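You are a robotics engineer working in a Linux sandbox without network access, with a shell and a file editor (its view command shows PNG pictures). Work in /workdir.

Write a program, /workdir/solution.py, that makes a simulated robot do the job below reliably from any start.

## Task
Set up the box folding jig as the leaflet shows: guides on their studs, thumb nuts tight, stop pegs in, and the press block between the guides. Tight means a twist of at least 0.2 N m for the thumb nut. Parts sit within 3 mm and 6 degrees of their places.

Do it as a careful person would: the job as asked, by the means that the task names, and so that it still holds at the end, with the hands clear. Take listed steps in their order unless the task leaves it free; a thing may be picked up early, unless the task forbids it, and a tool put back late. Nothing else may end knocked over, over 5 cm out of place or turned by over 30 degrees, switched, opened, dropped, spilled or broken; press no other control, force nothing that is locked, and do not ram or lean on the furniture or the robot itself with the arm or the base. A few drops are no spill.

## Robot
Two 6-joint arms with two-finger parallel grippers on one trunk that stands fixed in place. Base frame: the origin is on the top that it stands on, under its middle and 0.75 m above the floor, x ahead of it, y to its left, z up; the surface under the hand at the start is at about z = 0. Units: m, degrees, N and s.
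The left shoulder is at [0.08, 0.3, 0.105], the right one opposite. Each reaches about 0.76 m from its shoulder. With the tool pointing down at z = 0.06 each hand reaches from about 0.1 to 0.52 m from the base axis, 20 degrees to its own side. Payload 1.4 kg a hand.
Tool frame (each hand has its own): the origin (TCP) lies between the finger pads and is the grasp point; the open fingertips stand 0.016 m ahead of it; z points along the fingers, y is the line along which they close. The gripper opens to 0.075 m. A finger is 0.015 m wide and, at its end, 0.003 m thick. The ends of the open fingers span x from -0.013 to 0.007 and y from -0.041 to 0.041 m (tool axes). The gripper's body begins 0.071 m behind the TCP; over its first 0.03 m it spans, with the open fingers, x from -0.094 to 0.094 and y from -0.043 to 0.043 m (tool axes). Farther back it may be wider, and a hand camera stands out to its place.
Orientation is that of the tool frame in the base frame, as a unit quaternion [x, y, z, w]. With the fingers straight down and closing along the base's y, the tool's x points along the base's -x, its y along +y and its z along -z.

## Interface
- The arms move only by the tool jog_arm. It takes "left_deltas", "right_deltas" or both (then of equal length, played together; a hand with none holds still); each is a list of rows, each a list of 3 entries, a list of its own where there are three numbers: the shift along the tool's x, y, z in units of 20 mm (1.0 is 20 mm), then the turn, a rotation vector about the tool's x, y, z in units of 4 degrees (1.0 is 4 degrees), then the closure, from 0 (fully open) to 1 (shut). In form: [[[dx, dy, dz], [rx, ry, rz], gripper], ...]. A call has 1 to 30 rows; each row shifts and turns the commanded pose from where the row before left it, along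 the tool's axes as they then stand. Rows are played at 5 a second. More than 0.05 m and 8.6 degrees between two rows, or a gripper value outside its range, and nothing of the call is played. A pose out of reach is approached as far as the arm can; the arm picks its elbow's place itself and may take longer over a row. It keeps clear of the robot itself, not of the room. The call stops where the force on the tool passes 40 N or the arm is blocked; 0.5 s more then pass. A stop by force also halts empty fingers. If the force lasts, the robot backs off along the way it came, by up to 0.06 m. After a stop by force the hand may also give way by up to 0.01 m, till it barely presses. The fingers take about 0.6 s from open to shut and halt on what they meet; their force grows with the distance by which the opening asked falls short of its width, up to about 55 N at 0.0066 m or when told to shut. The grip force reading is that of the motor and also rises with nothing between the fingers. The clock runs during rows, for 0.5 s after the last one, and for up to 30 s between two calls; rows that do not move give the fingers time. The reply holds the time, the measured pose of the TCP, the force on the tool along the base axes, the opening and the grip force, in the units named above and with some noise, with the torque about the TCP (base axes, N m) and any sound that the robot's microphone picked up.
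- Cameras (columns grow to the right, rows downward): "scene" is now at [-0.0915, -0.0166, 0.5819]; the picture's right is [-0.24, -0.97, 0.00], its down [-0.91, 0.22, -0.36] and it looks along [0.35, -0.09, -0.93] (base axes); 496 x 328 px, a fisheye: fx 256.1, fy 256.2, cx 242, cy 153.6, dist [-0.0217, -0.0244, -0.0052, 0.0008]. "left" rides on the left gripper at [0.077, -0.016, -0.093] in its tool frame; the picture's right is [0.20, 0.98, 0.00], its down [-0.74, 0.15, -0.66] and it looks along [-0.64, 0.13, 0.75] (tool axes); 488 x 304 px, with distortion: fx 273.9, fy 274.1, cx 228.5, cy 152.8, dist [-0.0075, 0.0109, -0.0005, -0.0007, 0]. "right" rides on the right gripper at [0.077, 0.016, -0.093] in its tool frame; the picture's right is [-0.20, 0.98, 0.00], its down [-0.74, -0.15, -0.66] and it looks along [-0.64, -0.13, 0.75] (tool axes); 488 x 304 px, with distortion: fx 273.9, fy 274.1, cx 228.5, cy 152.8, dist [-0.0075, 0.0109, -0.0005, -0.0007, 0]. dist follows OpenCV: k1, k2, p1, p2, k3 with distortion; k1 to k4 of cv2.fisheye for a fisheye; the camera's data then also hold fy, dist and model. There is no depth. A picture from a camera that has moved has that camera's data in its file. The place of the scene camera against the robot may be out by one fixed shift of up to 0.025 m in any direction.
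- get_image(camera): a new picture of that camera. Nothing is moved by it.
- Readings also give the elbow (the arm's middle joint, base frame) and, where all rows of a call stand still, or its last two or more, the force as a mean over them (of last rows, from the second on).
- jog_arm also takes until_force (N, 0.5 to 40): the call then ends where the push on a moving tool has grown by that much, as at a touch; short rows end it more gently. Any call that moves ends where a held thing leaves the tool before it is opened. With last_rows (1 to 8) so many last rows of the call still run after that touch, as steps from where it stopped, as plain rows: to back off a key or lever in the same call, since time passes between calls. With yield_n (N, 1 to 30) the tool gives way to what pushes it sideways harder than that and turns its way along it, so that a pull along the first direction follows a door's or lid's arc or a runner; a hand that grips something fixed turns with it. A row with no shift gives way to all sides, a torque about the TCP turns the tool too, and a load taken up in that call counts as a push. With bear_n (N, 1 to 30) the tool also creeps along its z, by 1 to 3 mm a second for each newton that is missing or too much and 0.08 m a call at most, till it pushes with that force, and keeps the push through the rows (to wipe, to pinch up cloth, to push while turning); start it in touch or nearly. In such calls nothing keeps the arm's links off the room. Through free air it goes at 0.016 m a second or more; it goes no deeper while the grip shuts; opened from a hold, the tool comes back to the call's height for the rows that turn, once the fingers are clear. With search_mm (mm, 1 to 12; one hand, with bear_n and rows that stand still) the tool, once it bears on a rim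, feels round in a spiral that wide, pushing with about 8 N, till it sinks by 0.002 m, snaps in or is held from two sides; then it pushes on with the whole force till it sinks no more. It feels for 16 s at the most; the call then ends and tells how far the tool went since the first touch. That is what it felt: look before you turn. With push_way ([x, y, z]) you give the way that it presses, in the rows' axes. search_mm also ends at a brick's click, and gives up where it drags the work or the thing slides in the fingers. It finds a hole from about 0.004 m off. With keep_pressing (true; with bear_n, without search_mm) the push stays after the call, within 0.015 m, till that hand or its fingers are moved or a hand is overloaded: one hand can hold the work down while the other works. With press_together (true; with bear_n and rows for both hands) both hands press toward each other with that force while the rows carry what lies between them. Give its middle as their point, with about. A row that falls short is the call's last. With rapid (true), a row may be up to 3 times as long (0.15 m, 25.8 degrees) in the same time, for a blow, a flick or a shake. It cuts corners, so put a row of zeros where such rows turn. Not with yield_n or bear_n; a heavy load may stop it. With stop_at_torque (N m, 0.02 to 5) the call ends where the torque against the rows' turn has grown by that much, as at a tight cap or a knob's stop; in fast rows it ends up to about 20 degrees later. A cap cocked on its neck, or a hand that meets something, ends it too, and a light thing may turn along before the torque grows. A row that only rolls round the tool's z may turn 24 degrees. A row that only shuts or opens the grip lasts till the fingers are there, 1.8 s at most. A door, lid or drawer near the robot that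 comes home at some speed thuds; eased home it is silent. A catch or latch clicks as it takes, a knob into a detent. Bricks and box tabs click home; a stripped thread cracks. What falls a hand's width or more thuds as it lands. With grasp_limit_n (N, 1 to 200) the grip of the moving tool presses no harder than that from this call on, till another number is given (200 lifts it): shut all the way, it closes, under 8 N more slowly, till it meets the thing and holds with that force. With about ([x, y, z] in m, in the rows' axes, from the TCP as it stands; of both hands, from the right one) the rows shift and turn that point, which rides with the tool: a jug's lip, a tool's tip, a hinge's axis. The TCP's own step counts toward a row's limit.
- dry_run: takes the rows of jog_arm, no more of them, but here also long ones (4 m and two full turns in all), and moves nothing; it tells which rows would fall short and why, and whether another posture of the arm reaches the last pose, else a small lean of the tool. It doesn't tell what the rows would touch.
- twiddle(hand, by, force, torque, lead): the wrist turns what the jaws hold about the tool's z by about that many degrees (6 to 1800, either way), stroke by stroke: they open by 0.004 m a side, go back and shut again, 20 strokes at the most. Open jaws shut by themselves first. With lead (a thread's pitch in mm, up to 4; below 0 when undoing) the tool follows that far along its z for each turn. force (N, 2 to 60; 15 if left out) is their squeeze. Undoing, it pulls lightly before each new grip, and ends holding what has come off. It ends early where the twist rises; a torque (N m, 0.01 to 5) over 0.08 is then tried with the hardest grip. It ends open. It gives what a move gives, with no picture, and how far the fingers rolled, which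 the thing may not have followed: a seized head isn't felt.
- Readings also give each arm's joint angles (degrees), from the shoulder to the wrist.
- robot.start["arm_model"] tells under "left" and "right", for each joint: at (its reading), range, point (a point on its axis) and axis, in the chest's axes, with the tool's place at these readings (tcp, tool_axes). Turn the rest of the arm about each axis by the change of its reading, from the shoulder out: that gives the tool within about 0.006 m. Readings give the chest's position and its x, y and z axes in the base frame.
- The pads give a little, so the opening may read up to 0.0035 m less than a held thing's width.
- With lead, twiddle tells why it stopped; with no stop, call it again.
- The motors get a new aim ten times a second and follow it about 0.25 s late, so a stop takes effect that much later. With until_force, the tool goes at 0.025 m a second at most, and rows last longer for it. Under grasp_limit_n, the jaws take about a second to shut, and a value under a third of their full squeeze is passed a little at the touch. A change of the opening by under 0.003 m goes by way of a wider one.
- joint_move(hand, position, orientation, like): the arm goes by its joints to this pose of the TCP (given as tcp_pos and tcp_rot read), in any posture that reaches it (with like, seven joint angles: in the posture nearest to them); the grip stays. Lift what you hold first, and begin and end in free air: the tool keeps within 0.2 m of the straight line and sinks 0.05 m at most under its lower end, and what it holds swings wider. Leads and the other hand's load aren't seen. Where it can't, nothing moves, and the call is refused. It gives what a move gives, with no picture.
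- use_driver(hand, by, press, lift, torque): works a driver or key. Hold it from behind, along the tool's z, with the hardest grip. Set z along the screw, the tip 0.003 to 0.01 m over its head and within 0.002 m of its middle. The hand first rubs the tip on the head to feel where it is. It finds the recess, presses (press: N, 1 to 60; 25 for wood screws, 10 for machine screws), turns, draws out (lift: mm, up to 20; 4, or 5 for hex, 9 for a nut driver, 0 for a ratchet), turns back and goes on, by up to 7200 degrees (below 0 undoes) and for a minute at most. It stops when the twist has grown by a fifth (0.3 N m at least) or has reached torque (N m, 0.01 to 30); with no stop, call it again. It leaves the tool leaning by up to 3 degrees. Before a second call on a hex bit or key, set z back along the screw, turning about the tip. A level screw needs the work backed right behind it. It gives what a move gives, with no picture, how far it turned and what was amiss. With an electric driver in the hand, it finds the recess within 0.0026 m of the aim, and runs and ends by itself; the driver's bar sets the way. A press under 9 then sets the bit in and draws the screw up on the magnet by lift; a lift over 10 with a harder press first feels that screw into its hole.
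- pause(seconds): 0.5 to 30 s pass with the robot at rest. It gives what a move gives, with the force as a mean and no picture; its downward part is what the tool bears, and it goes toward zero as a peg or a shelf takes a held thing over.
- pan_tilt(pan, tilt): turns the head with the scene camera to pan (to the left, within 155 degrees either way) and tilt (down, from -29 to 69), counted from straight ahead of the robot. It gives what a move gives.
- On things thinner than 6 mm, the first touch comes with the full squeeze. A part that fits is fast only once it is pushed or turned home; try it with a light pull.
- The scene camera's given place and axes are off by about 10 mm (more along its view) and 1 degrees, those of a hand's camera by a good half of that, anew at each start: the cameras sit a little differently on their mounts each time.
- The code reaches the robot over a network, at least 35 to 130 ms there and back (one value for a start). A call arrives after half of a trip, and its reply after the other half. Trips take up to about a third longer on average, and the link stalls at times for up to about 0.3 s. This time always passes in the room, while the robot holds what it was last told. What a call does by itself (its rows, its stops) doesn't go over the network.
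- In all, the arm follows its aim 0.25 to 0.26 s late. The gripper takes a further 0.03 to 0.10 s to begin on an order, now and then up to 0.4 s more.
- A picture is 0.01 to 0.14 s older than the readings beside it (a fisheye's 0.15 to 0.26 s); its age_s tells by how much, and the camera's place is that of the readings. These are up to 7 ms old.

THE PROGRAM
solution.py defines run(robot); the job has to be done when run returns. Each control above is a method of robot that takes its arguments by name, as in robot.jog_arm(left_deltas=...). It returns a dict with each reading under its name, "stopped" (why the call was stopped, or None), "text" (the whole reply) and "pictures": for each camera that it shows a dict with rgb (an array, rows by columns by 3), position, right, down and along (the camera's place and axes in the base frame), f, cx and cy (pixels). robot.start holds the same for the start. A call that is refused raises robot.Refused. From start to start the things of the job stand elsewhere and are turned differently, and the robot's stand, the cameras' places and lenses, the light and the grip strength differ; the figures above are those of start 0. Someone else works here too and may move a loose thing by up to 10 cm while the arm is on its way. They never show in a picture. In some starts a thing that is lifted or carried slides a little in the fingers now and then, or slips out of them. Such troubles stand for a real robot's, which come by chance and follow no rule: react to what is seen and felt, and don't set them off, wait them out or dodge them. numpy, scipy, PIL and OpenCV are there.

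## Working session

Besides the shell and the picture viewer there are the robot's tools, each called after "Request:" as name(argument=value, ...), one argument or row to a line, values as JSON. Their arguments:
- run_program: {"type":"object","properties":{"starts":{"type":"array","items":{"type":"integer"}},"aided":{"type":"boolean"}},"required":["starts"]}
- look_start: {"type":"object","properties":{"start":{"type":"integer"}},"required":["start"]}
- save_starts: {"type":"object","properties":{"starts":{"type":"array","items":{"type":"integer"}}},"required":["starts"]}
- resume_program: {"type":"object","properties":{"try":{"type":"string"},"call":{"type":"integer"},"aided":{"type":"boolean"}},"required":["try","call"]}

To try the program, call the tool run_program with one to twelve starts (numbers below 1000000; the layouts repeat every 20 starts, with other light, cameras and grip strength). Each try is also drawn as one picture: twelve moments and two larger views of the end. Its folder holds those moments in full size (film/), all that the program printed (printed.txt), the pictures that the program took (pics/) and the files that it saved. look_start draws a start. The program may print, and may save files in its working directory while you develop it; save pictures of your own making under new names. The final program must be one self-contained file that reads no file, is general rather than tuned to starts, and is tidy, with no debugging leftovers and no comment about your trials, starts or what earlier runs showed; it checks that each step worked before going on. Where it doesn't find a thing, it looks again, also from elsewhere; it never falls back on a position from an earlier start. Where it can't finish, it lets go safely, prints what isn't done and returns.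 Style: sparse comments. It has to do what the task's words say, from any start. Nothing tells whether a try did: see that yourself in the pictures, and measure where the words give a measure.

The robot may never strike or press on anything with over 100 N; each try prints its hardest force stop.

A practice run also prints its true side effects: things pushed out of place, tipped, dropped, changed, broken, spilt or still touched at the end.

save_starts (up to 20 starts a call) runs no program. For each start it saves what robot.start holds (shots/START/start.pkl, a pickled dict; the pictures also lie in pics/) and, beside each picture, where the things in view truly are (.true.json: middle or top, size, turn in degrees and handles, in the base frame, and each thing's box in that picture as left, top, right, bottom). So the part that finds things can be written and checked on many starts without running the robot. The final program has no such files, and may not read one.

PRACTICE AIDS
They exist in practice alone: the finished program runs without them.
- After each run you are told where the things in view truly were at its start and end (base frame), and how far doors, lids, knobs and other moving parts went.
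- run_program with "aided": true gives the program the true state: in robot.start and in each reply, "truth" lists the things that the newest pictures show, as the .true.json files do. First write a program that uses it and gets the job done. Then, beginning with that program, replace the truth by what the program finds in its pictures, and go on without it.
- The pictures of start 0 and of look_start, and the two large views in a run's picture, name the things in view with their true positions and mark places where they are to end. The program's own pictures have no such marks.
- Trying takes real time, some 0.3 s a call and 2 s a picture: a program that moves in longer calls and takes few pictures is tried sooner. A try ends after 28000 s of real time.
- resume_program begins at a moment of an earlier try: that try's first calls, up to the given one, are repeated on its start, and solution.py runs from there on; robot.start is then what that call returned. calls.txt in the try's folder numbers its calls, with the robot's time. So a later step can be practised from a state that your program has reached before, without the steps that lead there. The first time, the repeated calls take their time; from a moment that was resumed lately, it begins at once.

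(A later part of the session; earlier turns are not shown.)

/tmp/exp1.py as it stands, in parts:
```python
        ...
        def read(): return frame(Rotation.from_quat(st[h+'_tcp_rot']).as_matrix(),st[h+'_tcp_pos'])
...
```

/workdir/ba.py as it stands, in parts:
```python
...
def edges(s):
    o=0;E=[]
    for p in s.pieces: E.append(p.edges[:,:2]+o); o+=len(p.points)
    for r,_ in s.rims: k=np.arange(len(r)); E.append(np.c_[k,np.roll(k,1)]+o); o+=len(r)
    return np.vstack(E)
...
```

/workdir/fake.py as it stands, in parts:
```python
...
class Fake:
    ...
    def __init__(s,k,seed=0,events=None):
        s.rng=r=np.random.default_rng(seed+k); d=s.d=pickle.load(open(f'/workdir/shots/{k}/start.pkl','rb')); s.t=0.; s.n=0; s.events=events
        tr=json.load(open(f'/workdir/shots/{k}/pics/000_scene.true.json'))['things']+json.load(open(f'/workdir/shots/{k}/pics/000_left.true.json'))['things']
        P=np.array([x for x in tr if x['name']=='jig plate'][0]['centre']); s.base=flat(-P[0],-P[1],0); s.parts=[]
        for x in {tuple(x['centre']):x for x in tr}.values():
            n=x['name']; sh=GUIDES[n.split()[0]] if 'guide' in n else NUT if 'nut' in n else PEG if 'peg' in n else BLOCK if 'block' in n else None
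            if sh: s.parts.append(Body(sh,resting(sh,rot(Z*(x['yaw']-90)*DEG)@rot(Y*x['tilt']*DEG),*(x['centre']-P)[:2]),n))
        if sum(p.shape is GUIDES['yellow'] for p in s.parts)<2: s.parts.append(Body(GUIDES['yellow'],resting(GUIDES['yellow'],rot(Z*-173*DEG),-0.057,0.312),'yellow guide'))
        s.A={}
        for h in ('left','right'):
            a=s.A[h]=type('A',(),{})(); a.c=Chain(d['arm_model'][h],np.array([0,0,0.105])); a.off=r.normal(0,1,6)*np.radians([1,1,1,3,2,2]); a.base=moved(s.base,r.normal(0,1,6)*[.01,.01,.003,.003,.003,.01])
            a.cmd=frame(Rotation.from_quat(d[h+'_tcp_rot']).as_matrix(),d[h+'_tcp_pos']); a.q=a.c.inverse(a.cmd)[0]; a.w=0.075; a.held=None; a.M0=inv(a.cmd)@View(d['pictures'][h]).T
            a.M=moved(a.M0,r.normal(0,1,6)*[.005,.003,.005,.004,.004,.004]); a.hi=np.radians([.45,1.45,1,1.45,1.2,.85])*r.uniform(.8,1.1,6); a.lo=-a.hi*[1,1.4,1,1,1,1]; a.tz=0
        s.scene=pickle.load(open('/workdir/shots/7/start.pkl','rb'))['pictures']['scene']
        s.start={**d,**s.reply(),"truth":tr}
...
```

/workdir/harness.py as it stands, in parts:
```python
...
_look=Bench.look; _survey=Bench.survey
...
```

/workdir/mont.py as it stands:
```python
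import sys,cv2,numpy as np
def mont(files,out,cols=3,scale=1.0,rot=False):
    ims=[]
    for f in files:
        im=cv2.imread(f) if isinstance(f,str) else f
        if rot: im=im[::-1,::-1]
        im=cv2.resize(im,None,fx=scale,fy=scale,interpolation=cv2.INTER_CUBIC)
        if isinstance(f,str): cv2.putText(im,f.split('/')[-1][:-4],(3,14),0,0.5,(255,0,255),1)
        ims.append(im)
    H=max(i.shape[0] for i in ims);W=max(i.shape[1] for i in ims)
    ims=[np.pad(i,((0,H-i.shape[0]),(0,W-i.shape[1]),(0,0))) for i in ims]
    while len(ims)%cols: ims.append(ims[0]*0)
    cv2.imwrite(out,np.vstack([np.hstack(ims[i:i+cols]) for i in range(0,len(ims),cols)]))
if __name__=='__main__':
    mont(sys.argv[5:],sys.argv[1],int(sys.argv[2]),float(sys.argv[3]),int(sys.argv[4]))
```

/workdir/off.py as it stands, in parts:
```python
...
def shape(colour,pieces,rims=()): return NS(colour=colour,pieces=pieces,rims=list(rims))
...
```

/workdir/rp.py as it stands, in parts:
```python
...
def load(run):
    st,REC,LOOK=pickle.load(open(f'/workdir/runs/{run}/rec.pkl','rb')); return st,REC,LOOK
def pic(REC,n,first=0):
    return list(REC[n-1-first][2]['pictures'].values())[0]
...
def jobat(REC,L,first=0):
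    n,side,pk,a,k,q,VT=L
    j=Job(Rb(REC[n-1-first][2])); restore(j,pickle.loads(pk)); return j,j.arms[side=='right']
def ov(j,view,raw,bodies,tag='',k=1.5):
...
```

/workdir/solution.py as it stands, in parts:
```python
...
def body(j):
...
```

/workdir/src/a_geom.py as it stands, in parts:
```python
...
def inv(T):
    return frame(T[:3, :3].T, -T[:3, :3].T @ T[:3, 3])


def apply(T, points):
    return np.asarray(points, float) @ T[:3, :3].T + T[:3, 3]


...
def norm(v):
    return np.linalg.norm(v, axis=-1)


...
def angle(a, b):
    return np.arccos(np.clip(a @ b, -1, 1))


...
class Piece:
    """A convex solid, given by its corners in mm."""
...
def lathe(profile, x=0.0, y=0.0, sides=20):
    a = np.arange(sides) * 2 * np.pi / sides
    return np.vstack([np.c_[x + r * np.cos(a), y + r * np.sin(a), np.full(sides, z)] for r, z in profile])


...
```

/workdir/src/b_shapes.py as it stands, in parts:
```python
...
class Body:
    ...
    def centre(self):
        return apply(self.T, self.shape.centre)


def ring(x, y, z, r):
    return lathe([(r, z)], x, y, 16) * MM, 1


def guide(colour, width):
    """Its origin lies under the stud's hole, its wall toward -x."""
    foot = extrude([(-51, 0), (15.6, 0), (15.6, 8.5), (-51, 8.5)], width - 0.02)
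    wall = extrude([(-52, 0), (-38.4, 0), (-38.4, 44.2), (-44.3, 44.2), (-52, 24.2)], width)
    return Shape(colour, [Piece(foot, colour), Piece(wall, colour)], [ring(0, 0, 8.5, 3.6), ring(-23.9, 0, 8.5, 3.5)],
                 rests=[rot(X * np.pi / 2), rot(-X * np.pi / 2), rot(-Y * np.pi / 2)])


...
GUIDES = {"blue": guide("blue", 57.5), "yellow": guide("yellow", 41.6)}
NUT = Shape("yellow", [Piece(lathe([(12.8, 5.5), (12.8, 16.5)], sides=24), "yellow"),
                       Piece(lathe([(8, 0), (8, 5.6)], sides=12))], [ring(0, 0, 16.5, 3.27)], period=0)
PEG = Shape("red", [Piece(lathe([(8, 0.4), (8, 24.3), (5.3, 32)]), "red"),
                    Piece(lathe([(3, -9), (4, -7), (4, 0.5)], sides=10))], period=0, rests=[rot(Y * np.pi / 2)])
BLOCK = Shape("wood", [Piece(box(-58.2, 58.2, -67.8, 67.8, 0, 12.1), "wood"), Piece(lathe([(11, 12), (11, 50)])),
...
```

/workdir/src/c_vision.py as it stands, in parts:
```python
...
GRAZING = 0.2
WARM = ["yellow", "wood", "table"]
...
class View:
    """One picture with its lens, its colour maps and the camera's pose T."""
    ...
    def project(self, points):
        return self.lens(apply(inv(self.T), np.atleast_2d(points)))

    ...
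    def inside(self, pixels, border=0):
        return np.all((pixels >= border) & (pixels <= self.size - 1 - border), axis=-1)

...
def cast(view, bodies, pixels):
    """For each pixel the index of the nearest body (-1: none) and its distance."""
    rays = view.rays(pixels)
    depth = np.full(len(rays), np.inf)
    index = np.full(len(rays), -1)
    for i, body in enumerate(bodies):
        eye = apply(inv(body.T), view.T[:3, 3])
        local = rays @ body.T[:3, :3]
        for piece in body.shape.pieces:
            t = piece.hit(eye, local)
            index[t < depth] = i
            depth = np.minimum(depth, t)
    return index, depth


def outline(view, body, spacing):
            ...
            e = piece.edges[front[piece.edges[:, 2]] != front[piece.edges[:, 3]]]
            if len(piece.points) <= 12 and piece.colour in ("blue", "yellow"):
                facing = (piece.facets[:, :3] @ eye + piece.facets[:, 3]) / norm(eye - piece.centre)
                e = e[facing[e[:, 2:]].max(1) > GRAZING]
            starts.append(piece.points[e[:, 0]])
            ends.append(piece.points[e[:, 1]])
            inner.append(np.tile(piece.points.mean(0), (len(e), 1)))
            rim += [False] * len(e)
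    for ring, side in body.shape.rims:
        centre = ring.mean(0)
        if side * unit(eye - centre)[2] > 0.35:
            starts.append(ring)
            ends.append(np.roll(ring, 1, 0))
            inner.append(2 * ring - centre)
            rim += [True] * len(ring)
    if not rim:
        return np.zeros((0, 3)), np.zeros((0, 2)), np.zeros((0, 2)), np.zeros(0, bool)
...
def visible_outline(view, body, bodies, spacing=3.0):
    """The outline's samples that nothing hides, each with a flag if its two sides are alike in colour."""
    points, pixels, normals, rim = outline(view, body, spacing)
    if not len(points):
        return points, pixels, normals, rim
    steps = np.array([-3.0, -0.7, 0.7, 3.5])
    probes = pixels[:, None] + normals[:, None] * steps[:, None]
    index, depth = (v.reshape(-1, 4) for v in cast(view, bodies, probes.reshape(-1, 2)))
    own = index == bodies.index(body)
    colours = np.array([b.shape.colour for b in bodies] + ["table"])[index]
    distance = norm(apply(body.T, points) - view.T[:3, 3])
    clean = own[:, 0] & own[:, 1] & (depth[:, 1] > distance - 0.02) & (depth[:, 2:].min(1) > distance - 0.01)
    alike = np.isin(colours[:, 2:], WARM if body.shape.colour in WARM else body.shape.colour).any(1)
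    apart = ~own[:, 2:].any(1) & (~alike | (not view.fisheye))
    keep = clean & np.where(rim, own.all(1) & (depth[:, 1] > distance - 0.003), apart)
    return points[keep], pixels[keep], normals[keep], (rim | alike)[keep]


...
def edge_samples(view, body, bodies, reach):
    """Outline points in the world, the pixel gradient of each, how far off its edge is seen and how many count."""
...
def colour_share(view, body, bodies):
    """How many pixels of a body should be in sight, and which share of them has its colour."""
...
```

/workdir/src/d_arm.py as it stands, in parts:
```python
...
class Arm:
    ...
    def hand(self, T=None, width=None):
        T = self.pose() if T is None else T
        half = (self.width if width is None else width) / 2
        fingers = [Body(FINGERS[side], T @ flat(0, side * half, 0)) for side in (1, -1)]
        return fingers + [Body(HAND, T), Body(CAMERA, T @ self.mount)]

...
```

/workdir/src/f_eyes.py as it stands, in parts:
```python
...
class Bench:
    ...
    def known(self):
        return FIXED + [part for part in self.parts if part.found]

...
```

```bash
cd /workdir; grep -n "SNAP\|TROUBLE\|END\|plan " runs/011_start7/log.txt | cut -c1-170; echo; grep -n "SNAP\|TROUBLE\|END\|plan " runs/011_start14/log.txt | cut -c1-170; cat a_.py
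```

```text
2:[8 9s r20] plan near guide 1.96 left near guide [-114.5    0.    20. ] 0.07438
6:[14 21s r58] plan near guide 1.745 left near guide [-114.5    0.    20. ] 0.07438
22:[29 45s r153] SNAP near guide
23:[29 45s r153] plan far guide 1.764 left far guide [114.5   0.   20. ] 0.07438
39:[46 74s r257] SNAP far guide
40:[46 74s r257] plan left guide 1.733 left left guide [  0.  123.5  20. ] 0.07438
61:[65 105s r331] SNAP left guide
62:[65 105s r331] plan right guide 1.77 left right guide [   0.  -123.5   20. ] 0.07438
92:[95 150s r410] SNAP right guide
93:[95 150s r413] plan far thumb nut 0.6872 left far thumb nut [114.5   0.   34. ] 0.2975
159:[158 294s r851] SNAP far thumb nut
160:[158 294s r853] plan left thumb nut 1.196 left left thumb nut [  0.  123.5  34. ] 0.6694
228:[225 450s r1290] SNAP left thumb nut
229:[225 450s r1291] plan near thumb nut 0.5729 right near thumb nut [-114.5    0.    34. ] 0.07438
233:[232 462s r1308] plan near thumb nut 0.4901 right near thumb nut [-114.5    0.    34. ] 0.07438
291:[286 604s r1643] SNAP near thumb nut
292:[286 604s r1644] plan right thumb nut 0.4321 right right thumb nut [   0.  -123.5   34. ] 0.07438
349:[340 737s r1872] SNAP right thumb nut
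350:[340 737s r1872] plan near left stop peg 0.6695 right near left stop peg [-96. 105.  20.] 0.6694
368:[359 766s r1910] SNAP near left stop peg
369:[359 766s r1911] plan far right stop peg 0.7665 right far right stop peg [  96. -105.   20.] 0.6694
371:[361 771s r1915] plan far right stop peg 0.6696 right far right stop peg [  96. -105.   20.] 0.6694
397:[386 807s r1969] SNAP far right stop peg
398:[386 807s r1970] plan press block 1.91 right press block [ 0.  0. 20.] 1.86
411:[400 830s r2012] SNAP press block
412:[401 834s r2016] END real 2016 cpu 42

2:[8 9s r20] plan near guide 1.976 left near guide [-114.5    0.    20. ] 0.2975
6:[14 21s r56] plan near guide 1.781 left near guide [-114.5    0.    20. ] 0.2975
21:[29 44s r147] SNAP near guide
22:[29 44s r147] plan far guide 1.757 left far guide [114.5   0.   20. ] 0.07438
38:[46 73s r246] SNAP far guide
39:[46 73s r246] plan left guide 1.688 left left guide [  0.  123.5  20. ] 0.07438
52:[59 95s r303] SNAP left guide
53:[59 95s r303] plan right guide 1.804 left right guide [   0.  -123.5   20. ] 0.07438
69:[75 121s r357] SNAP right guide
70:[75 121s r360] plan far thumb nut 0.5793 left far thumb nut [114.5   0.   34. ] 0.07438
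91:[99 156s r425] plan far thumb nut 0.2991 left far thumb nut [114.5   0.   34. ] 0.2975
95:[105 165s r439] plan far thumb nut 1.632 left far thumb nut [114.5   0.   34. ] 1.19
169:[185 276s r893] TROUBLE the thumb nut did not go into its place
173:[191 285s r920] plan far thumb nut 0.5447 left far thumb nut [114.5   0.   34. ] 0.07438
245:[270 397s r1312] TROUBLE the thumb nut did not go into its place
249:[276 407s r1338] plan far thumb nut 0.6879 left far thumb nut [114.5   0.   34. ] 0.2975
259:[289 428s r1372] TROUBLE stopped in row 11 (left hand): the held thing left the tool; the commanded pose is now the measured one
261:[292 431s r1379] plan far thumb nut 0.4604 left far thumb nut [114.5   0.   34. ] 0.07438
322:[371 543s r1776] TROUBLE the thumb nut did not go into its place
325:[376 552s r1790] plan far thumb nut 0.5941 left far thumb nut [114.5   0.   34. ] 0.07438
333:[386 566s r1803] TROUBLE stopped in row 1 (left hand): the held thing left the tool; the commanded pose is now the measured one
334:[386 566s r1803] SNAP far thumb nut
335:[387 570s r1806] END real 1806 cpu 41
from rp import *
ims=[]
for s in (12,7,5,16,3,14):
    st,REC,LOOK=load('011_start%d'%s); c=0
    for L in LOOK:
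        j,arm=jobat(REC,L); v=View(pic(REC,L[0])); v.T=L[6]
        nuts=[p for p in j.parts if p.shape is NUT and p.found and abs(p.T[0,3])>0.1 and abs(p.T[1,3])<0.02 and norm(p.centre-v.T[:3,3])<0.16]
        if not nuts: continue
        px=v.project(nuts[0].centre)[0]
        if not v.inside(px,45): continue
        c+=1
        if c not in(2,4,9,12,15): continue
        x,y=px.astype(int); raw=pic(REC,L[0])['rgb']
        im=cv2.resize(raw[y-45:y+45,x-45:x+45,::-1],None,fx=2.6,fy=2.6,interpolation=cv2.INTER_CUBIC).copy()
        cv2.putText(im,'%d %d'%(s,L[0]),(3,14),0,0.5,(255,0,255),1); ims.append(im)
mont(ims,'/tmp/m.png',6)
```

```bash
cd /workdir; awk '/plan far thumb nut/{f=1} f{print}' runs/011_start7/log.txt | head -150 | cut -c1-210
```

```text
[95 150s r413] plan far thumb nut 0.6872 left far thumb nut [114.5   0.   34. ] 0.2975
[97 155s r419]   look left [-0.6   0.54 -0.69  0.26 -0.13  0.  ] board 61/74 holder 1/14 yellow 69/69 block 131/147 nut 68/73 nut 25/25
[100 159s r425]   look left [-0.24  0.49 -0.45  0.29 -0.03  0.02] board 18/31 holder 1/13 yellow 67/71 block 117/135 nut 72/75 nut 28/28
[100 159s r425] at part [ 1.35 -2.31  3.39 -0.8  -0.18  0.43] True
[102 161s r429]   look left [ 0.1  -0.04 -0.01 -0.04  0.03  0.02] board 19/32 holder 1/14 yellow 66/69 block 116/141 nut 76/77 nut 30/30
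[102 161s r429] at part [ 0.45  0.56  1.68 -0.09 -0.01 -0.78] True
[103 164s r434] width 0.0246 rose 0.02804
[105 167s r440]   look left [ 0.31  1.58 -0.22  0.17  0.03  0.17] mat 22/22 board 0/36 plate 11/11 blue 88/88 nut 59/66
[107 169s r446]   look left [ 0.13  0.2  -0.    0.02  0.09  0.06] mat 39/39 board 0/32 plate 10/10 blue 96/96 nut 56/66
[107 169s r446] hover [-1.58  1.5   9.47  0.19  0.53  0.3 ] miss [ 1.85 -1.7 ] grip [-0.38 -0.11  0.23  0.15 -0.51  0.02]
[107 169s r446] trim [ 1.85 -1.7 ]
[108 171s r449] trim [ 0.82 -1.25]
[109 172s r452] trim [ 0.41 -1.26]
[111 174s r456]   look left [-0.29 -0.51  0.08  0.02  0.03 -0.02] mat 31/31 board 0/32 plate 10/10 blue 90/90 nut 60/66
[111 174s r456] hover [-0.07 -0.36 10.65 -0.46  0.19  0.35] miss [0.46 0.08] grip [-0.37 -0.14  0.21  0.09 -0.56  0.03]
[111 174s r456] MISS [0.46 0.08]
[112 176s r461] sunk far thumb nut [-0.3   0.59 -0.89  0.25  1.18  0.47] [-2.6  0.7  1.4]
[114 178s r467]   look left [-0.73  0.11 -0.    0.07  0.06 -0.01] mat 7/7 board 0/36 plate 11/11 blue 80/80 nut 45/72
[114 178s r467] put far thumb nut True [ 0.36  0.12 -0.03 -0.81 -1.35  1.47]
[114 178s r468] sweep left 0.405 [  59.28 -120.72]
[116 182s r473]   look left [ 0.71  0.67 -0.46 -0.11 -0.26  0.16] mat 30/30 board 28/57 blue 66/70 nut 55/69
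[116 182s r473] nut True 33.59 33.97 ([114.0, 0.0, 42.0], 126.0, 0)
[119 186s r479]   look left [-0.5   0.19  0.02  0.12  0.04 -0.01] mat 35/41 board 27/58 blue 155/159 nut 63/75
[119 186s r479] nut True 33.95 33.59 ([114.0, 0.0, 42.0], 126.0, 0)
[120 190s r490] turned 179.9 [-6.6  4.2 -0.2] [ 0.   -0.07  0.05] 0.0252 ([114.0, 0.0, 41.0], -49.0, 0)
[121 194s r497] back [ 1.23 -0.7  -2.1   0.03  0.23 -0.6 ] ([114.0, 0.0, 41.0], -49.0, 0)
[122 198s r510] turned 179.4 [-6.8  4.1 -0.4] [ 0.   -0.15  0.07] 0.0249 ([114.0, 0.0, 41.0], 134.0, 0)
[123 202s r516] back [ 2.05 -0.99  3.9  -0.23 -0.45 -0.68] ([114.0, 0.0, 41.0], 134.0, 0)
[124 205s r531] turned 179.1 [-7.8  4.  -0.4] [ 0.02 -0.09  0.05] 0.0246 ([114.0, 0.0, 41.0], -44.0, 0)
[125 209s r537] back [ 0.54 -0.92  2.41 -0.14 -0.41 -0.58] ([114.0, 0.0, 41.0], -44.0, 0)
[126 209s r539]   look left [-0.    0.53 -0.21 -0.06 -0.1   0.11] mat 31/38 board 25/58 blue 113/115 nut 59/75
[126 209s r539] nut True 32.29 32.46 ([114.0, 0.0, 41.0], -44.0, 0)
[127 213s r552] turned 178.9 [-7.8  4.2 -0.7] [ 0.03 -0.09  0.03] 0.0246 ([114.0, 0.0, 40.0], 137.0, 0)
[128 217s r562] back [ 0.02 -0.05  2.07 -0.22 -0.32 -0.46] ([114.0, 0.0, 40.0], 136.0, 0)
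[129 220s r583] turned 179 [-6.9  3.6  0.2] [ 0.12 -0.02  0.08] 0.0246 ([114.0, 0.0, 40.0], -43.0, 0)
[130 224s r589] back [ 0.02 -0.04  1.48 -0.16 -0.16 -0.54] ([114.0, 0.0, 40.0], -43.0, 0)
[131 228s r609] turned 179.2 [-6.3  4.2  0.7] [ 0.   -0.06  0.04] 0.0246 ([114.0, 0.0, 39.0], 137.0, 0)
[132 232s r620] back [ 0.31 -0.13  1.1  -0.12  0.   -0.52] ([114.0, 0.0, 39.0], 137.0, 0)
[133 232s r622]   look left [-0.24  0.07 -0.22  0.01 -0.05  0.07] mat 31/40 board 27/57 blue 116/118 nut 61/76
[133 232s r622] nut True 30.96 30.79 ([114.0, 0.0, 39.0], 137.0, 0)
[134 235s r638] turned 179.2 [-6.8  3.5  0.3] [ 0.08 -0.01  0.06] 0.0246 ([114.0, 0.0, 39.0], -42.0, 0)
[135 239s r647] back [-0.2  -0.32  1.71 -0.13 -0.01 -0.42] ([114.0, 0.0, 39.0], -41.0, 0)
[136 243s r667] turned 179.7 [-7.1  4.7  0.9] [-0.05 -0.16  0.07] 0.0246 ([114.0, 0.0, 38.0], 137.0, 0)
[137 247s r677] back [ 0.09 -0.31  1.89 -0.17 -0.17 -0.44] ([114.0, 0.0, 38.0], 138.0, 0)
[138 250s r695] turned 179.1 [-6.8  2.7 -0.9] [ 0.11 -0.02  0.08] 0.0249 ([114.0, 0.0, 38.0], -42.0, 0)
[139 254s r703] back [-1.11  1.34  0.06  0.08  0.11 -0.5 ] ([114.0, 0.0, 38.0], -42.0, 0)
[140 254s r704]   look left [ 0.79 -0.74  0.69 -0.14 -0.2   0.09] mat 33/40 board 27/58 blue 115/120 nut 61/76
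[140 254s r704] nut True 29.32 29.47 ([114.0, 0.0, 38.0], -42.0, 0)
[141 258s r720] turned 179.4 [-3.1  1.5  0.3] [ 0.09 -0.03  0.07] 0.0249 ([114.0, 0.0, 37.0], 137.0, 0)
[142 262s r729] back [ 0.07  0.55  0.56 -0.04  0.03 -0.4 ] ([114.0, 0.0, 37.0], 141.0, 0)
[143 266s r747] turned 179.5 [-7.6  3.4  0.1] [0.06 0.   0.07] 0.0249 ([114.0, 0.0, 37.0], -39.0, 0)
[144 269s r760] back [ 2.17 -0.17  5.94 -0.41 -0.72 -0.44] ([114.0, 0.0, 37.0], -37.0, 0)
[145 273s r780] turned 179.5 [-6.7  2.9  0.2] [0.12 0.04 0.03] 0.0249 ([114.0, 0.0, 36.0], 144.0, 0)
[146 277s r790] back [-0.45  1.79 -1.07  0.11  0.25 -0.47] ([114.0, 0.0, 36.0], 144.0, 0)
[147 277s r792]   look left [ 0.19 -0.32  0.14  0.   -0.   -0.11] mat 32/42 board 26/56 blue 159/163 nut 62/78
[147 277s r792] nut True 28.02 28 ([114.0, 0.0, 36.0], 144.0, 0)
[148 281s r807] turned 178.5 [-6.4  3.9  0.7] [-0.01 -0.07  0.24] 0.0249 ([114.0, 0.0, 36.0], 110.0, 0)
[149 285s r817] back [-1.03  1.26 -0.84  0.08  0.49 -0.36] ([114.0, 0.0, 36.0], 110.0, 0)
[150 285s r819]   look left [ 0.44 -0.74  0.11 -0.02 -0.18 -0.06] mat 33/44 board 27/56 blue 159/161 nut 62/78
[150 285s r819] nut True 27.98 28 ([114.0, 0.0, 36.0], 110.0, 0)
[152 288s r828] twist 4 1.542 [ 5.9 -4.5  3. ] [0.22 0.07 0.34] 0.0244 ([114.0, 0.0, 36.0], 109.0, 0)
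[153 289s r833] twist 8 4.725 [ 5.9 -3.6  4.4] [-0.11 -0.2   0.41] 0.0244 ([114.0, 0.0, 36.0], 106.0, 0)
[154 290s r839] twist 12 8.439 [ 4.  -3.7  3.9] [-0.17 -0.31  0.52] 0.0244 ([114.0, 0.0, 36.0], 102.0, 0)
[155 290s r843] twist 16 11.94 [ 4.6 -4.3  4.1] [-0.01 -0.19  0.6 ] 0.0244 ([114.0, 0.0, 36.0], 99.0, 0)
[157 292s r848]   look left [-0.55 -0.53 -0.03  0.08  0.03 -0.18] mat 58/85 board 25/44 blue 144/151 nut 59/78
[157 292s r848] after [ 0.02 -0.02 -0.03] ([114.0, 0.0, 36.0], 98.0, 0)
[158 294s r851] SNAP far thumb nut
[158 294s r853] plan left thumb nut 1.196 left left thumb nut [  0.  123.5  34. ] 0.6694
[160 301s r864]   look left [-1.13  0.56 -1.31  0.43 -0.02 -0.04] board 45/53 holder 0/9 block 54/56 nut 66/66 nut 52/53 nut 63/73 peg 0/11?
[163 304s r875]   look left [-0.21 -0.7   0.1  -0.02  0.08  0.04] board 24/32 holder 0/9 block 44/55 nut 72/72 nut 53/54 nut 76/84
[163 304s r875] at part [ 0.65 -4.71  3.24 -1.06 -0.42  3.46] True
[166 308s r886]   look left [-0.35 -0.22  0.33  0.05 -0.06  0.01] board 36/43 holder 1/7 block 74/79 nut 50/50 nut 51/53 nut 67/75 peg 0/13? LOST stop peg
[166 308s r886] at part [ -1.78  -1.67 -10.37   1.04   0.54  -1.82] True
[169 312s r898]   look left [-1.06  0.13 -0.81  0.28 -0.04  0.05] board 22/29 holder 1/11 block 59/61 nut 65/65 nut 52/53 nut 77/83 LOST stop peg
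[169 312s r898] at part [-0.06 -3.35  3.22 -0.83 -0.03  1.46] True
[170 315s r909] width 0.0244 rose 0.01832
[172 320s r921]   look left [ 1.52 -0.7  -0.7  -0.   -0.24  0.16] mat 34/34 board 17/24 yellow 29/29 nut 63/69 LOST stop peg
[175 324s r931]   look left [ 0.52  0.3  -0.35  0.09 -0.08  0.08] mat 30/30 board 12/18 yellow 29/29 nut 63/69 LOST stop peg
[175 324s r931] hover [ 0.32  2.28  7.89  0.67 -0.21  0.  ] miss [-0.13 -2.32] grip [-0.15  0.05 -0.25 -0.18 -0.92 -0.04]
[175 324s r931] trim [-0.13 -2.32]
[176 326s r935] trim [-0.36 -2.07]
[177 327s r939] trim [-0.07 -0.71]
[179 329s r944]   look left [-0.11 -1.14 -0.16  0.07 -0.04 -0.14] mat 37/37 board 8/15 yellow 25/25 nut 61/68 LOST stop peg
[179 329s r944] hover [ 0.3  -1.22  9.2  -0.82  0.36  0.28] miss [0.14 1.12] grip [ 0.07 -0.03 -0.31 -0.1  -0.28  0.01]
[179 329s r944] trim [0.14 1.12]
[180 331s r947] trim [ 0.24 -0.14]
[180 331s r947] MISS [ 0.24 -0.14]
[181 332s r953] sunk left thumb nut [-0.71  0.04 -1.05 -0.19  1.88  0.07] [-5.2  1.3  2.5]
[183 335s r961]   look left [ 0.24 -0.57 -0.4   0.04 -0.1  -0.06] mat 40/40 board 18/23 yellow 38/38 nut 61/66 LOST stop peg
[183 335s r961] put left thumb nut True [ 0.16 -0.05  0.43  0.03 -1.27 -0.67]
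[183 335s r961] sweep left 0.405 [  85.73 -130.27]
[185 338s r968]   look left [ 0.8   0.45 -0.24  0.01 -0.06  0.06] board 52/70 plate 9/13 yellow 94/94 nut 71/74 LOST stop peg
[185 338s r968] nut True 33.87 34 ([0.0, 124.0, 42.0], -69.0, 0)
[187 340s r973]   look left [ 0.13  0.02  0.04 -0.06 -0.03  0.09] board 48/64 plate 11/13 yellow 116/116 nut 68/72 LOST stop peg
[187 340s r973] nut True 33.94 33.87 ([0.0, 124.0, 42.0], -69.0, 0)
[188 344s r988] turned 216.7 [-3.4  1.6 -0.3] [-0.01  0.    0.09] 0.0252 ([0.0, 124.0, 41.0], 74.0, 0)
[189 349s r995] back [ 0.8   1.09 -1.22  0.12  0.45 -0.51] ([0.0, 124.0, 41.0], 74.0, 0)
[190 353s r1011] turned 215.3 [-3.4  1.   0.1] [-0.04  0.02  0.07] 0.0249 ([0.0, 124.0, 41.0], -142.0, 0)
[191 357s r1019] back [-1.38  0.86 -1.52  0.12  0.43 -0.43] ([0.0, 124.0, 41.0], -142.0, 0)
[192 361s r1038] turned 215.6 [-3.   1.6  0.2] [-0.02  0.05  0.08] 0.0249 ([0.0, 124.0, 40.0], 5.0, 0)
[193 365s r1045] back [-0.48 -0.24 -1.15  0.04  0.37 -0.6 ] ([0.0, 124.0, 40.0], 5.0, 0)
[194 365s r1047]   look left [ 0.69 -0.56  0.06 -0.04 -0.19 -0.03] board 47/62 plate 11/13 yellow 123/123 nut 59/60 LOST stop peg
[194 365s r1047] nut True 32.17 32.14 ([0.0, 124.0, 40.0], 5.0, 0)
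[195 370s r1064] turned 215.4 [-2.3  1.6  0.1] [-0.02  0.04  0.08] 0.0249 ([0.0, 124.0, 40.0], 154.0, 0)
[196 374s r1070] back [-0.39 -0.1  -0.08  0.04  0.39 -0.76] ([0.0, 124.0, 40.0], 154.0, 0)
[197 378s r1084] turned 214.9 [-3.   1.4  0. ] [-0.03  0.07  0.04] 0.0246 ([0.0, 124.0, 39.0], -56.0, 0)
[198 382s r1092] back [-0.09  0.39  0.38  0.03  0.03 -0.56] ([0.0, 124.0, 39.0], -56.0, 0)
[199 386s r1107] turned 215.4 [-2.9  1.1 -0.2] [-0.03  0.08  0.07] 0.0246 ([0.0, 124.0, 38.0], 95.0, 0)
[200 390s r1114] back [-1.29  0.24 -0.92 -0.05  0.13 -0.62] ([0.0, 124.0, 38.0], 94.0, 0)
[201 390s r1115]   look left [ 0.79 -0.48  0.12 -0.04 -0.2   0.04] board 46/61 plate 11/13 yellow 120/121 nut 57/58 LOST stop peg
[201 390s r1115] nut True 30.44 30.38 ([0.0, 124.0, 38.0], 94.0, 0)
[202 394s r1133] turned 214.9 [-3.5  1.9  0.6] [-0.01  0.05  0.05] 0.0249 ([0.0, 124.0, 38.0], -114.0, 0)
[203 398s r1140] back [-0.68 -0.22  0.83  0.04  0.2  -0.69] ([0.0, 124.0, 38.0], -114.0, 0)
[204 402s r1161] turned 215.2 [-3.1  1.5  0. ] [-0.01  0.06  0.04] 0.0246 ([0.0, 124.0, 37.0], 34.0, 0)
[205 406s r1167] back [-1.67  0.21  0.45  0.13  0.28 -0.69] ([0.0, 124.0, 37.0], 34.0, 0)
[206 411s r1183] turned 215.7 [-4.   2.7 -1. ] [-0.13 -0.17  0.08] 0.0246 ([0.0, 124.0, 37.0], -176.0, 0)
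[207 415s r1188] back [-1.39  0.    0.51 -0.13  0.23 -0.77] ([0.0, 124.0, 37.0], -177.0, 0)
[208 415s r1190]   look left [ 0.66 -0.53  0.03 -0.03 -0.17  0.03] board 46/61 plate 10/13 yellow 128/130 nut 53/55 LOST stop peg
[208 415s r1190] nut True 28.74 28.65 ([0.0, 124.0, 37.0], -177.0, 0)
[209 419s r1204] turned 214.9 [-2.5  1.2 -0.3] [-0.06  0.02  0.08] 0.0249 ([0.0, 124.0, 36.0], -24.0, 0)
[210 423s r1212] back [-0.31 -1.12  0.21 -0.04  0.11 -0.7 ] ([0.0, 124.0, 36.0], -25.0, 0)
[211 427s r1227] turned 214.5 [-3.1  0.   0.3] [-0.05  0.01  0.18] 0.0249 ([0.0, 124.0, 36.0], -82.0, 0)
[212 431s r1233] back [ 0.18  0.94 -0.1   0.11  0.12 -0.7 ] ([0.0, 124.0, 36.0], -82.0, 0)
[213 435s r1247] turned 214.5 [-3.3  0.6 -0.6] [-0.09 -0.01  0.21] 0.0249 ([0.0, 124.0, 36.0], -83.0, 0)
[214 439s r1253] back [-1.9  -0.31  0.76 -0.04  0.11 -0.7 ] ([0.0, 124.0, 36.0], -83.0, 0)
[215 439s r1255]   look left [ 0.89 -0.05 -0.03 -0.08 -0.17  0.03] board 46/61 plate 8/13 yellow 131/133 nut 51/54 LOST stop peg
[215 439s r1255] nut True 28.06 28 ([0.0, 124.0, 36.0], -83.0, 0)
[217 442s r1263] twist 4 1.39 [ 1.2 -0.9  0.5] [-0.05 -0.14  0.31] 0.0244 ([0.0, 124.0, 36.0], -84.0, 0)
[218 442s r1267] twist 8 4.873 [ 1.9 -0.8  2.3] [-0.02  0.04  0.38] 0.0241 ([0.0, 124.0, 36.0], -87.0, 0)
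[219 443s r1270] twist 12 8.832 [ 1.3 -1.1  1. ] [ 0.   -0.04  0.38] 0.0241 ([0.0, 124.0, 36.0], -89.0, 0)
[220 444s r1274] twist 16 12.58 [ 2.7 -1.1  2. ] [-0.08 -0.25  0.47] 0.0241 ([0.0, 124.0, 36.0], -92.0, 0)
[221 445s r1279] twist 20 16.09 [ 1.9 -3.4  1.2] [ 0.01 -0.28  0.53] 0.0241 ([0.0, 124.0, 36.0], -95.0, 0)
[222 446s r1284] twist 24 19.86 [ 3.  -3.2  2.5] [ 0.17 -0.03  0.61] 0.0241 ([0.0, 124.0, 36.0], -99.0, 0)
[224 448s r1288]   look left [-0.27  0.45 -0.06  0.12 -0.02  0.08] mat 31/31 board 63/75 plate 11/11 yellow 93/98 nut 55/57 LOST stop peg
[224 448s r1288] after [ 0.05 -0.02  0.  ] ([0.0, 124.0, 36.0], -99.0, 0)
[225 450s r1290] SNAP left thumb nut
[225 450s r1291] plan near thumb nut 0.5729 right near thumb nut [-114.5    0.    34. ] 0.07438
[228 457s r1298]   look right [ 6.58 26.61  2.22  5.64 -3.62 -1.55] mat 147/148 board 0/46 plate 6/6 blue 55/55 yellow 57/79 yellow 57/58 nut 38/40 LOST stop peg
[230 460s r1303]   look right [ 1.43 -0.64  1.14  0.03 -0.43 -0.15] mat 93/93 board 37/56 plate 16/16 blue 68/68 blue 69/82 yellow 39/40 yellow 73/80 LOST stop peg
[232 462s r1307]   look right [-1.05  0.18  0.87 -0.1  -0.05 -0.23] mat 143/171 board 107/145 blue 116/132 blue 85/95 yellow 43/44 nut 29/29 LOST stop peg
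[232 462s r1308] plan near thumb nut 0.4901 right near thumb nut [-114.5    0.    34. ] 0.07438
[234 467s r1314]   look right [-0.2  -0.42 -0.23  0.44 -0.32 -0.14] board 151/162 block 98/118 nut 63/67 nut 60/68 LOST stop peg
[236 469s r1317]   look right [-0.16 -0.32 -0.11  0.02 -0.   -0.01] board 123/125 block 58/73 nut 70/76 nut 65/76 LOST stop peg
[236 469s r1317] at part [ 1.1  -0.47  1.7   0.03 -0.44  2.13] True
[237 471s r1321] width 0.0246 rose 0.02338
[239 476s r1332]   look right [-1.32 -1.69  0.43  0.05  0.39  0.25] mat 68/72 board 44/44 plate 10/10 blue 99/99 nut 49/64 LOST stop peg
[241 478s r1336]   look right [ 0.06 -0.3  -0.04 -0.05  0.08 -0.07] mat 73/80 board 31/31 plate 10/10 blue 104/108 nut 47/61 LOST stop peg
[241 478s r1336] hover [ 0.26 -0.09  9.94 -0.3   0.08 -0.05] miss [-0.1   0.53] grip [ 0.06 -0.18 -0.04 -0.17  0.02 -0.11]
[241 478s r1336] MISS [-0.1   0.53]
[242 480s r1341] sunk near thumb nut [-0.03  0.01  0.57 -1.51  0.38 -0.17] [-2.  -2.3  2.4]
```

```bash
cd /workdir; cp -r src src_011; python - <<'E'
import re
p='src/b_shapes.py'; s=open(p).read()
s=s.replace('''                       Piece(lathe([(8, 0), (8, 5.6)], sides=12))], [ring(0, 0, 16.5, 3.27)], period=0)
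''','''                       Piece(lathe([(8, 0), (8, 5.6)], sides=12))], [ring(0, 0, 16.5, 3.27)], period=0)
NUT_FACE = Piece(lathe([(12.6, 16.3), (12.6, 16.5)], sides=24), "yellow")
''')
s=s.replace('''        return apply(self.T, self.shape.centre)

''','''        return apply(self.T, self.shape.centre)

    @property
    def mirrors(self):
        """Whether this is a nut whose polished side takes on the colour of the mat or a blue guide."""
        return self.shape is NUT and abs(self.T[0, 3]) < 0.15 and abs(self.T[1, 3]) < 0.075 and self.T[2, 2] > 0.9

    @property
    def coloured(self):
        return [NUT_FACE] if self.mirrors else [piece for piece in self.shape.pieces if piece.colour]

''',1)
open(p,'w').write(s)
p='src/c_vision.py'; s=open(p).read()
old=s[s.index("    for piece in body.shape.pieces:\n        if piece.colour:\n            front"):s.index("    for ring, side in body.shape.rims:")]
new='''    for piece in body.coloured:
        facing = (piece.facets[:, :3] @ eye + piece.facets[:, 3]) / norm(eye - piece.centre)
        e = piece.edges[(facing[piece.edges[:, 2]] > 0) != (facing[piece.edges[:, 3]] > 0)]
        if body.shape in GUIDES.values():
            e = e[facing[e[:, 2:]].max(1) > GRAZING]
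        starts.append(piece.points[e[:, 0]])
        ends.append(piece.points[e[:, 1]])
        inner.append(np.tile(piece.points.mean(0), (len(e), 1)))
        rim += [False] * len(e)
'''
s=s.replace(old,new)
s=s.replace('''    alike = np.isin(colours[:, 2:], WARM if body.shape.colour in WARM else body.shape.colour).any(1)
    apart = ~own[:, 2:].any(1) & (~alike | (not view.fisheye))
''','''    foreign = ~own[:, 2:]
    alike = (np.isin(colours[:, 2:], WARM if body.shape.colour in WARM else body.shape.colour) & foreign).any(1)
    apart = (foreign.all(1) | body.mirrors) & (~alike | (not view.fisheye))
''')
s=s.replace('''        for piece in body.shape.pieces:
            seen = apply(inv(view.T) @ body.T, piece.points)
            if (grow or piece.colour) and seen[:, 2].min() > 0.005:
''','''        for piece in body.shape.pieces if grow else body.coloured:
            seen = apply(inv(view.T) @ body.T, piece.points)
            if seen[:, 2].min() > 0.005:
''')
open(p,'w').write(s)
E
cat > a_.py <<'E'
from rp import *
ims=[]; res=[]
for s in (12,7,5,16,3,14):
    st,REC,LOOK=load('011_start%d'%s); c=0
    for L in LOOK:
        j,arm=jobat(REC,L); v=View(pic(REC,L[0])); v.T=L[6]
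        nuts=[p for p in j.parts if p.shape is NUT and p.found and p.mirrors and norm(p.centre-v.T[:3,3])<0.16]
        if not nuts: continue
        px=v.project(nuts[0].centre)[0]
        if not v.inside(px,45): continue
        c+=1
        if c>16: continue
        a=tuple({j.parts[p]:c for p,c in x.items()} if isinstance(x,dict) else x for x in L[3])
        n=nuts[0]; z0=n.T[2,3]
        harness._look(j,arm,*a,**L[4])
        tr=[t for t in REC[L[0]-1][2].get('truth',[]) if 'nut' in t['name']]
        P=np.array([x['centre'] for x in st['truth'] if x['name']=='jig plate'][0])*[1,1,0]
        t=min([np.array(t['centre'])-P for t in tr],key=lambda t:norm(t-n.centre)) if tr else np.zeros(3)
        w,g,miss,cnt=edge_samples(j.view,n,j.known()+arm.hand()[:2],3)
        loc=apply(inv(n.T),w); outer=norm(loc[:,:2])>0.008
        print(s,L[0],'held' if arm.held is n else 'free',n.seen,j.tally.get(n),'share %.2f'%colour_share(j.view,n,j.known()+arm.hand()[:2])[1],(n.centre-t)*1000,'tilt %.1f'%np.degrees(angle(n.T[:3,2],Z)),'miss %.2f %.2f'%(np.nanmedian(miss[outer]),np.nanmedian(miss[~outer]) if (~outer).any() else 0))
        if c not in(2,4,9,12,15): continue
        x,y=px.astype(int); raw=pic(REC,L[0])['rgb']
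        im=ov(j,j.view,raw,j.known()+arm.hand()[:2],'',2.6); x=int(x*2.6); y=int(y*2.6); im=im[y-117:y+117,x-117:x+117].copy()
        cv2.putText(im,'%d %d'%(s,L[0]),(3,14),0,0.5,(255,0,255),1); ims.append(im)
mont(ims,'/tmp/m.png',6)
E
export OMP_NUM_THREADS=1 OPENBLAS_NUM_THREADS=1; time python a_.py 2>&1 | cut -c1-120
```

```text
12 100 held True [np.int64(50), np.int64(32)] share 0.99 [ 0.34 -0.73  0.2 ] tilt 1.0 miss -0.01 0.00
12 103 held True [np.int64(50), np.int64(32)] share 0.99 [ 0.32 -0.54  0.41] tilt 0.4 miss -0.05 0.01
Traceback (most recent call last):
  File "/workdir/a_.py", line 19, in <module>
    w,g,miss,cnt=edge_samples(j.view,n,j.known()+arm.hand()[:2],3)
                 ~~~~~~~~~~~~^^^^^^^^^^^^^^^^^^^^^^^^^^^^^^^^^^^^^
  File "/workdir/src/c_vision.py", line 211, in edge_samples
    points, pixels, normals, alike = visible_outline(view, body, bodies, 3.0 if reach < 5 else 6.0)
                                     ~~~~~~~~~~~~~~~^^^^^^^^^^^^^^^^^^^^^^^^^^^^^^^^^^^^^^^^^^^^^^^
  File "/workdir/src/c_vision.py", line 156, in visible_outline
    own = index == bodies.index(body)
                   ~~~~~~~~~~~~^^^^^^
ValueError: <b_shapes.Body object at 0x7fc2d1837f50> is not in list
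real	0m2.363s
user	0m2.185s
sys	0m0.095s
```

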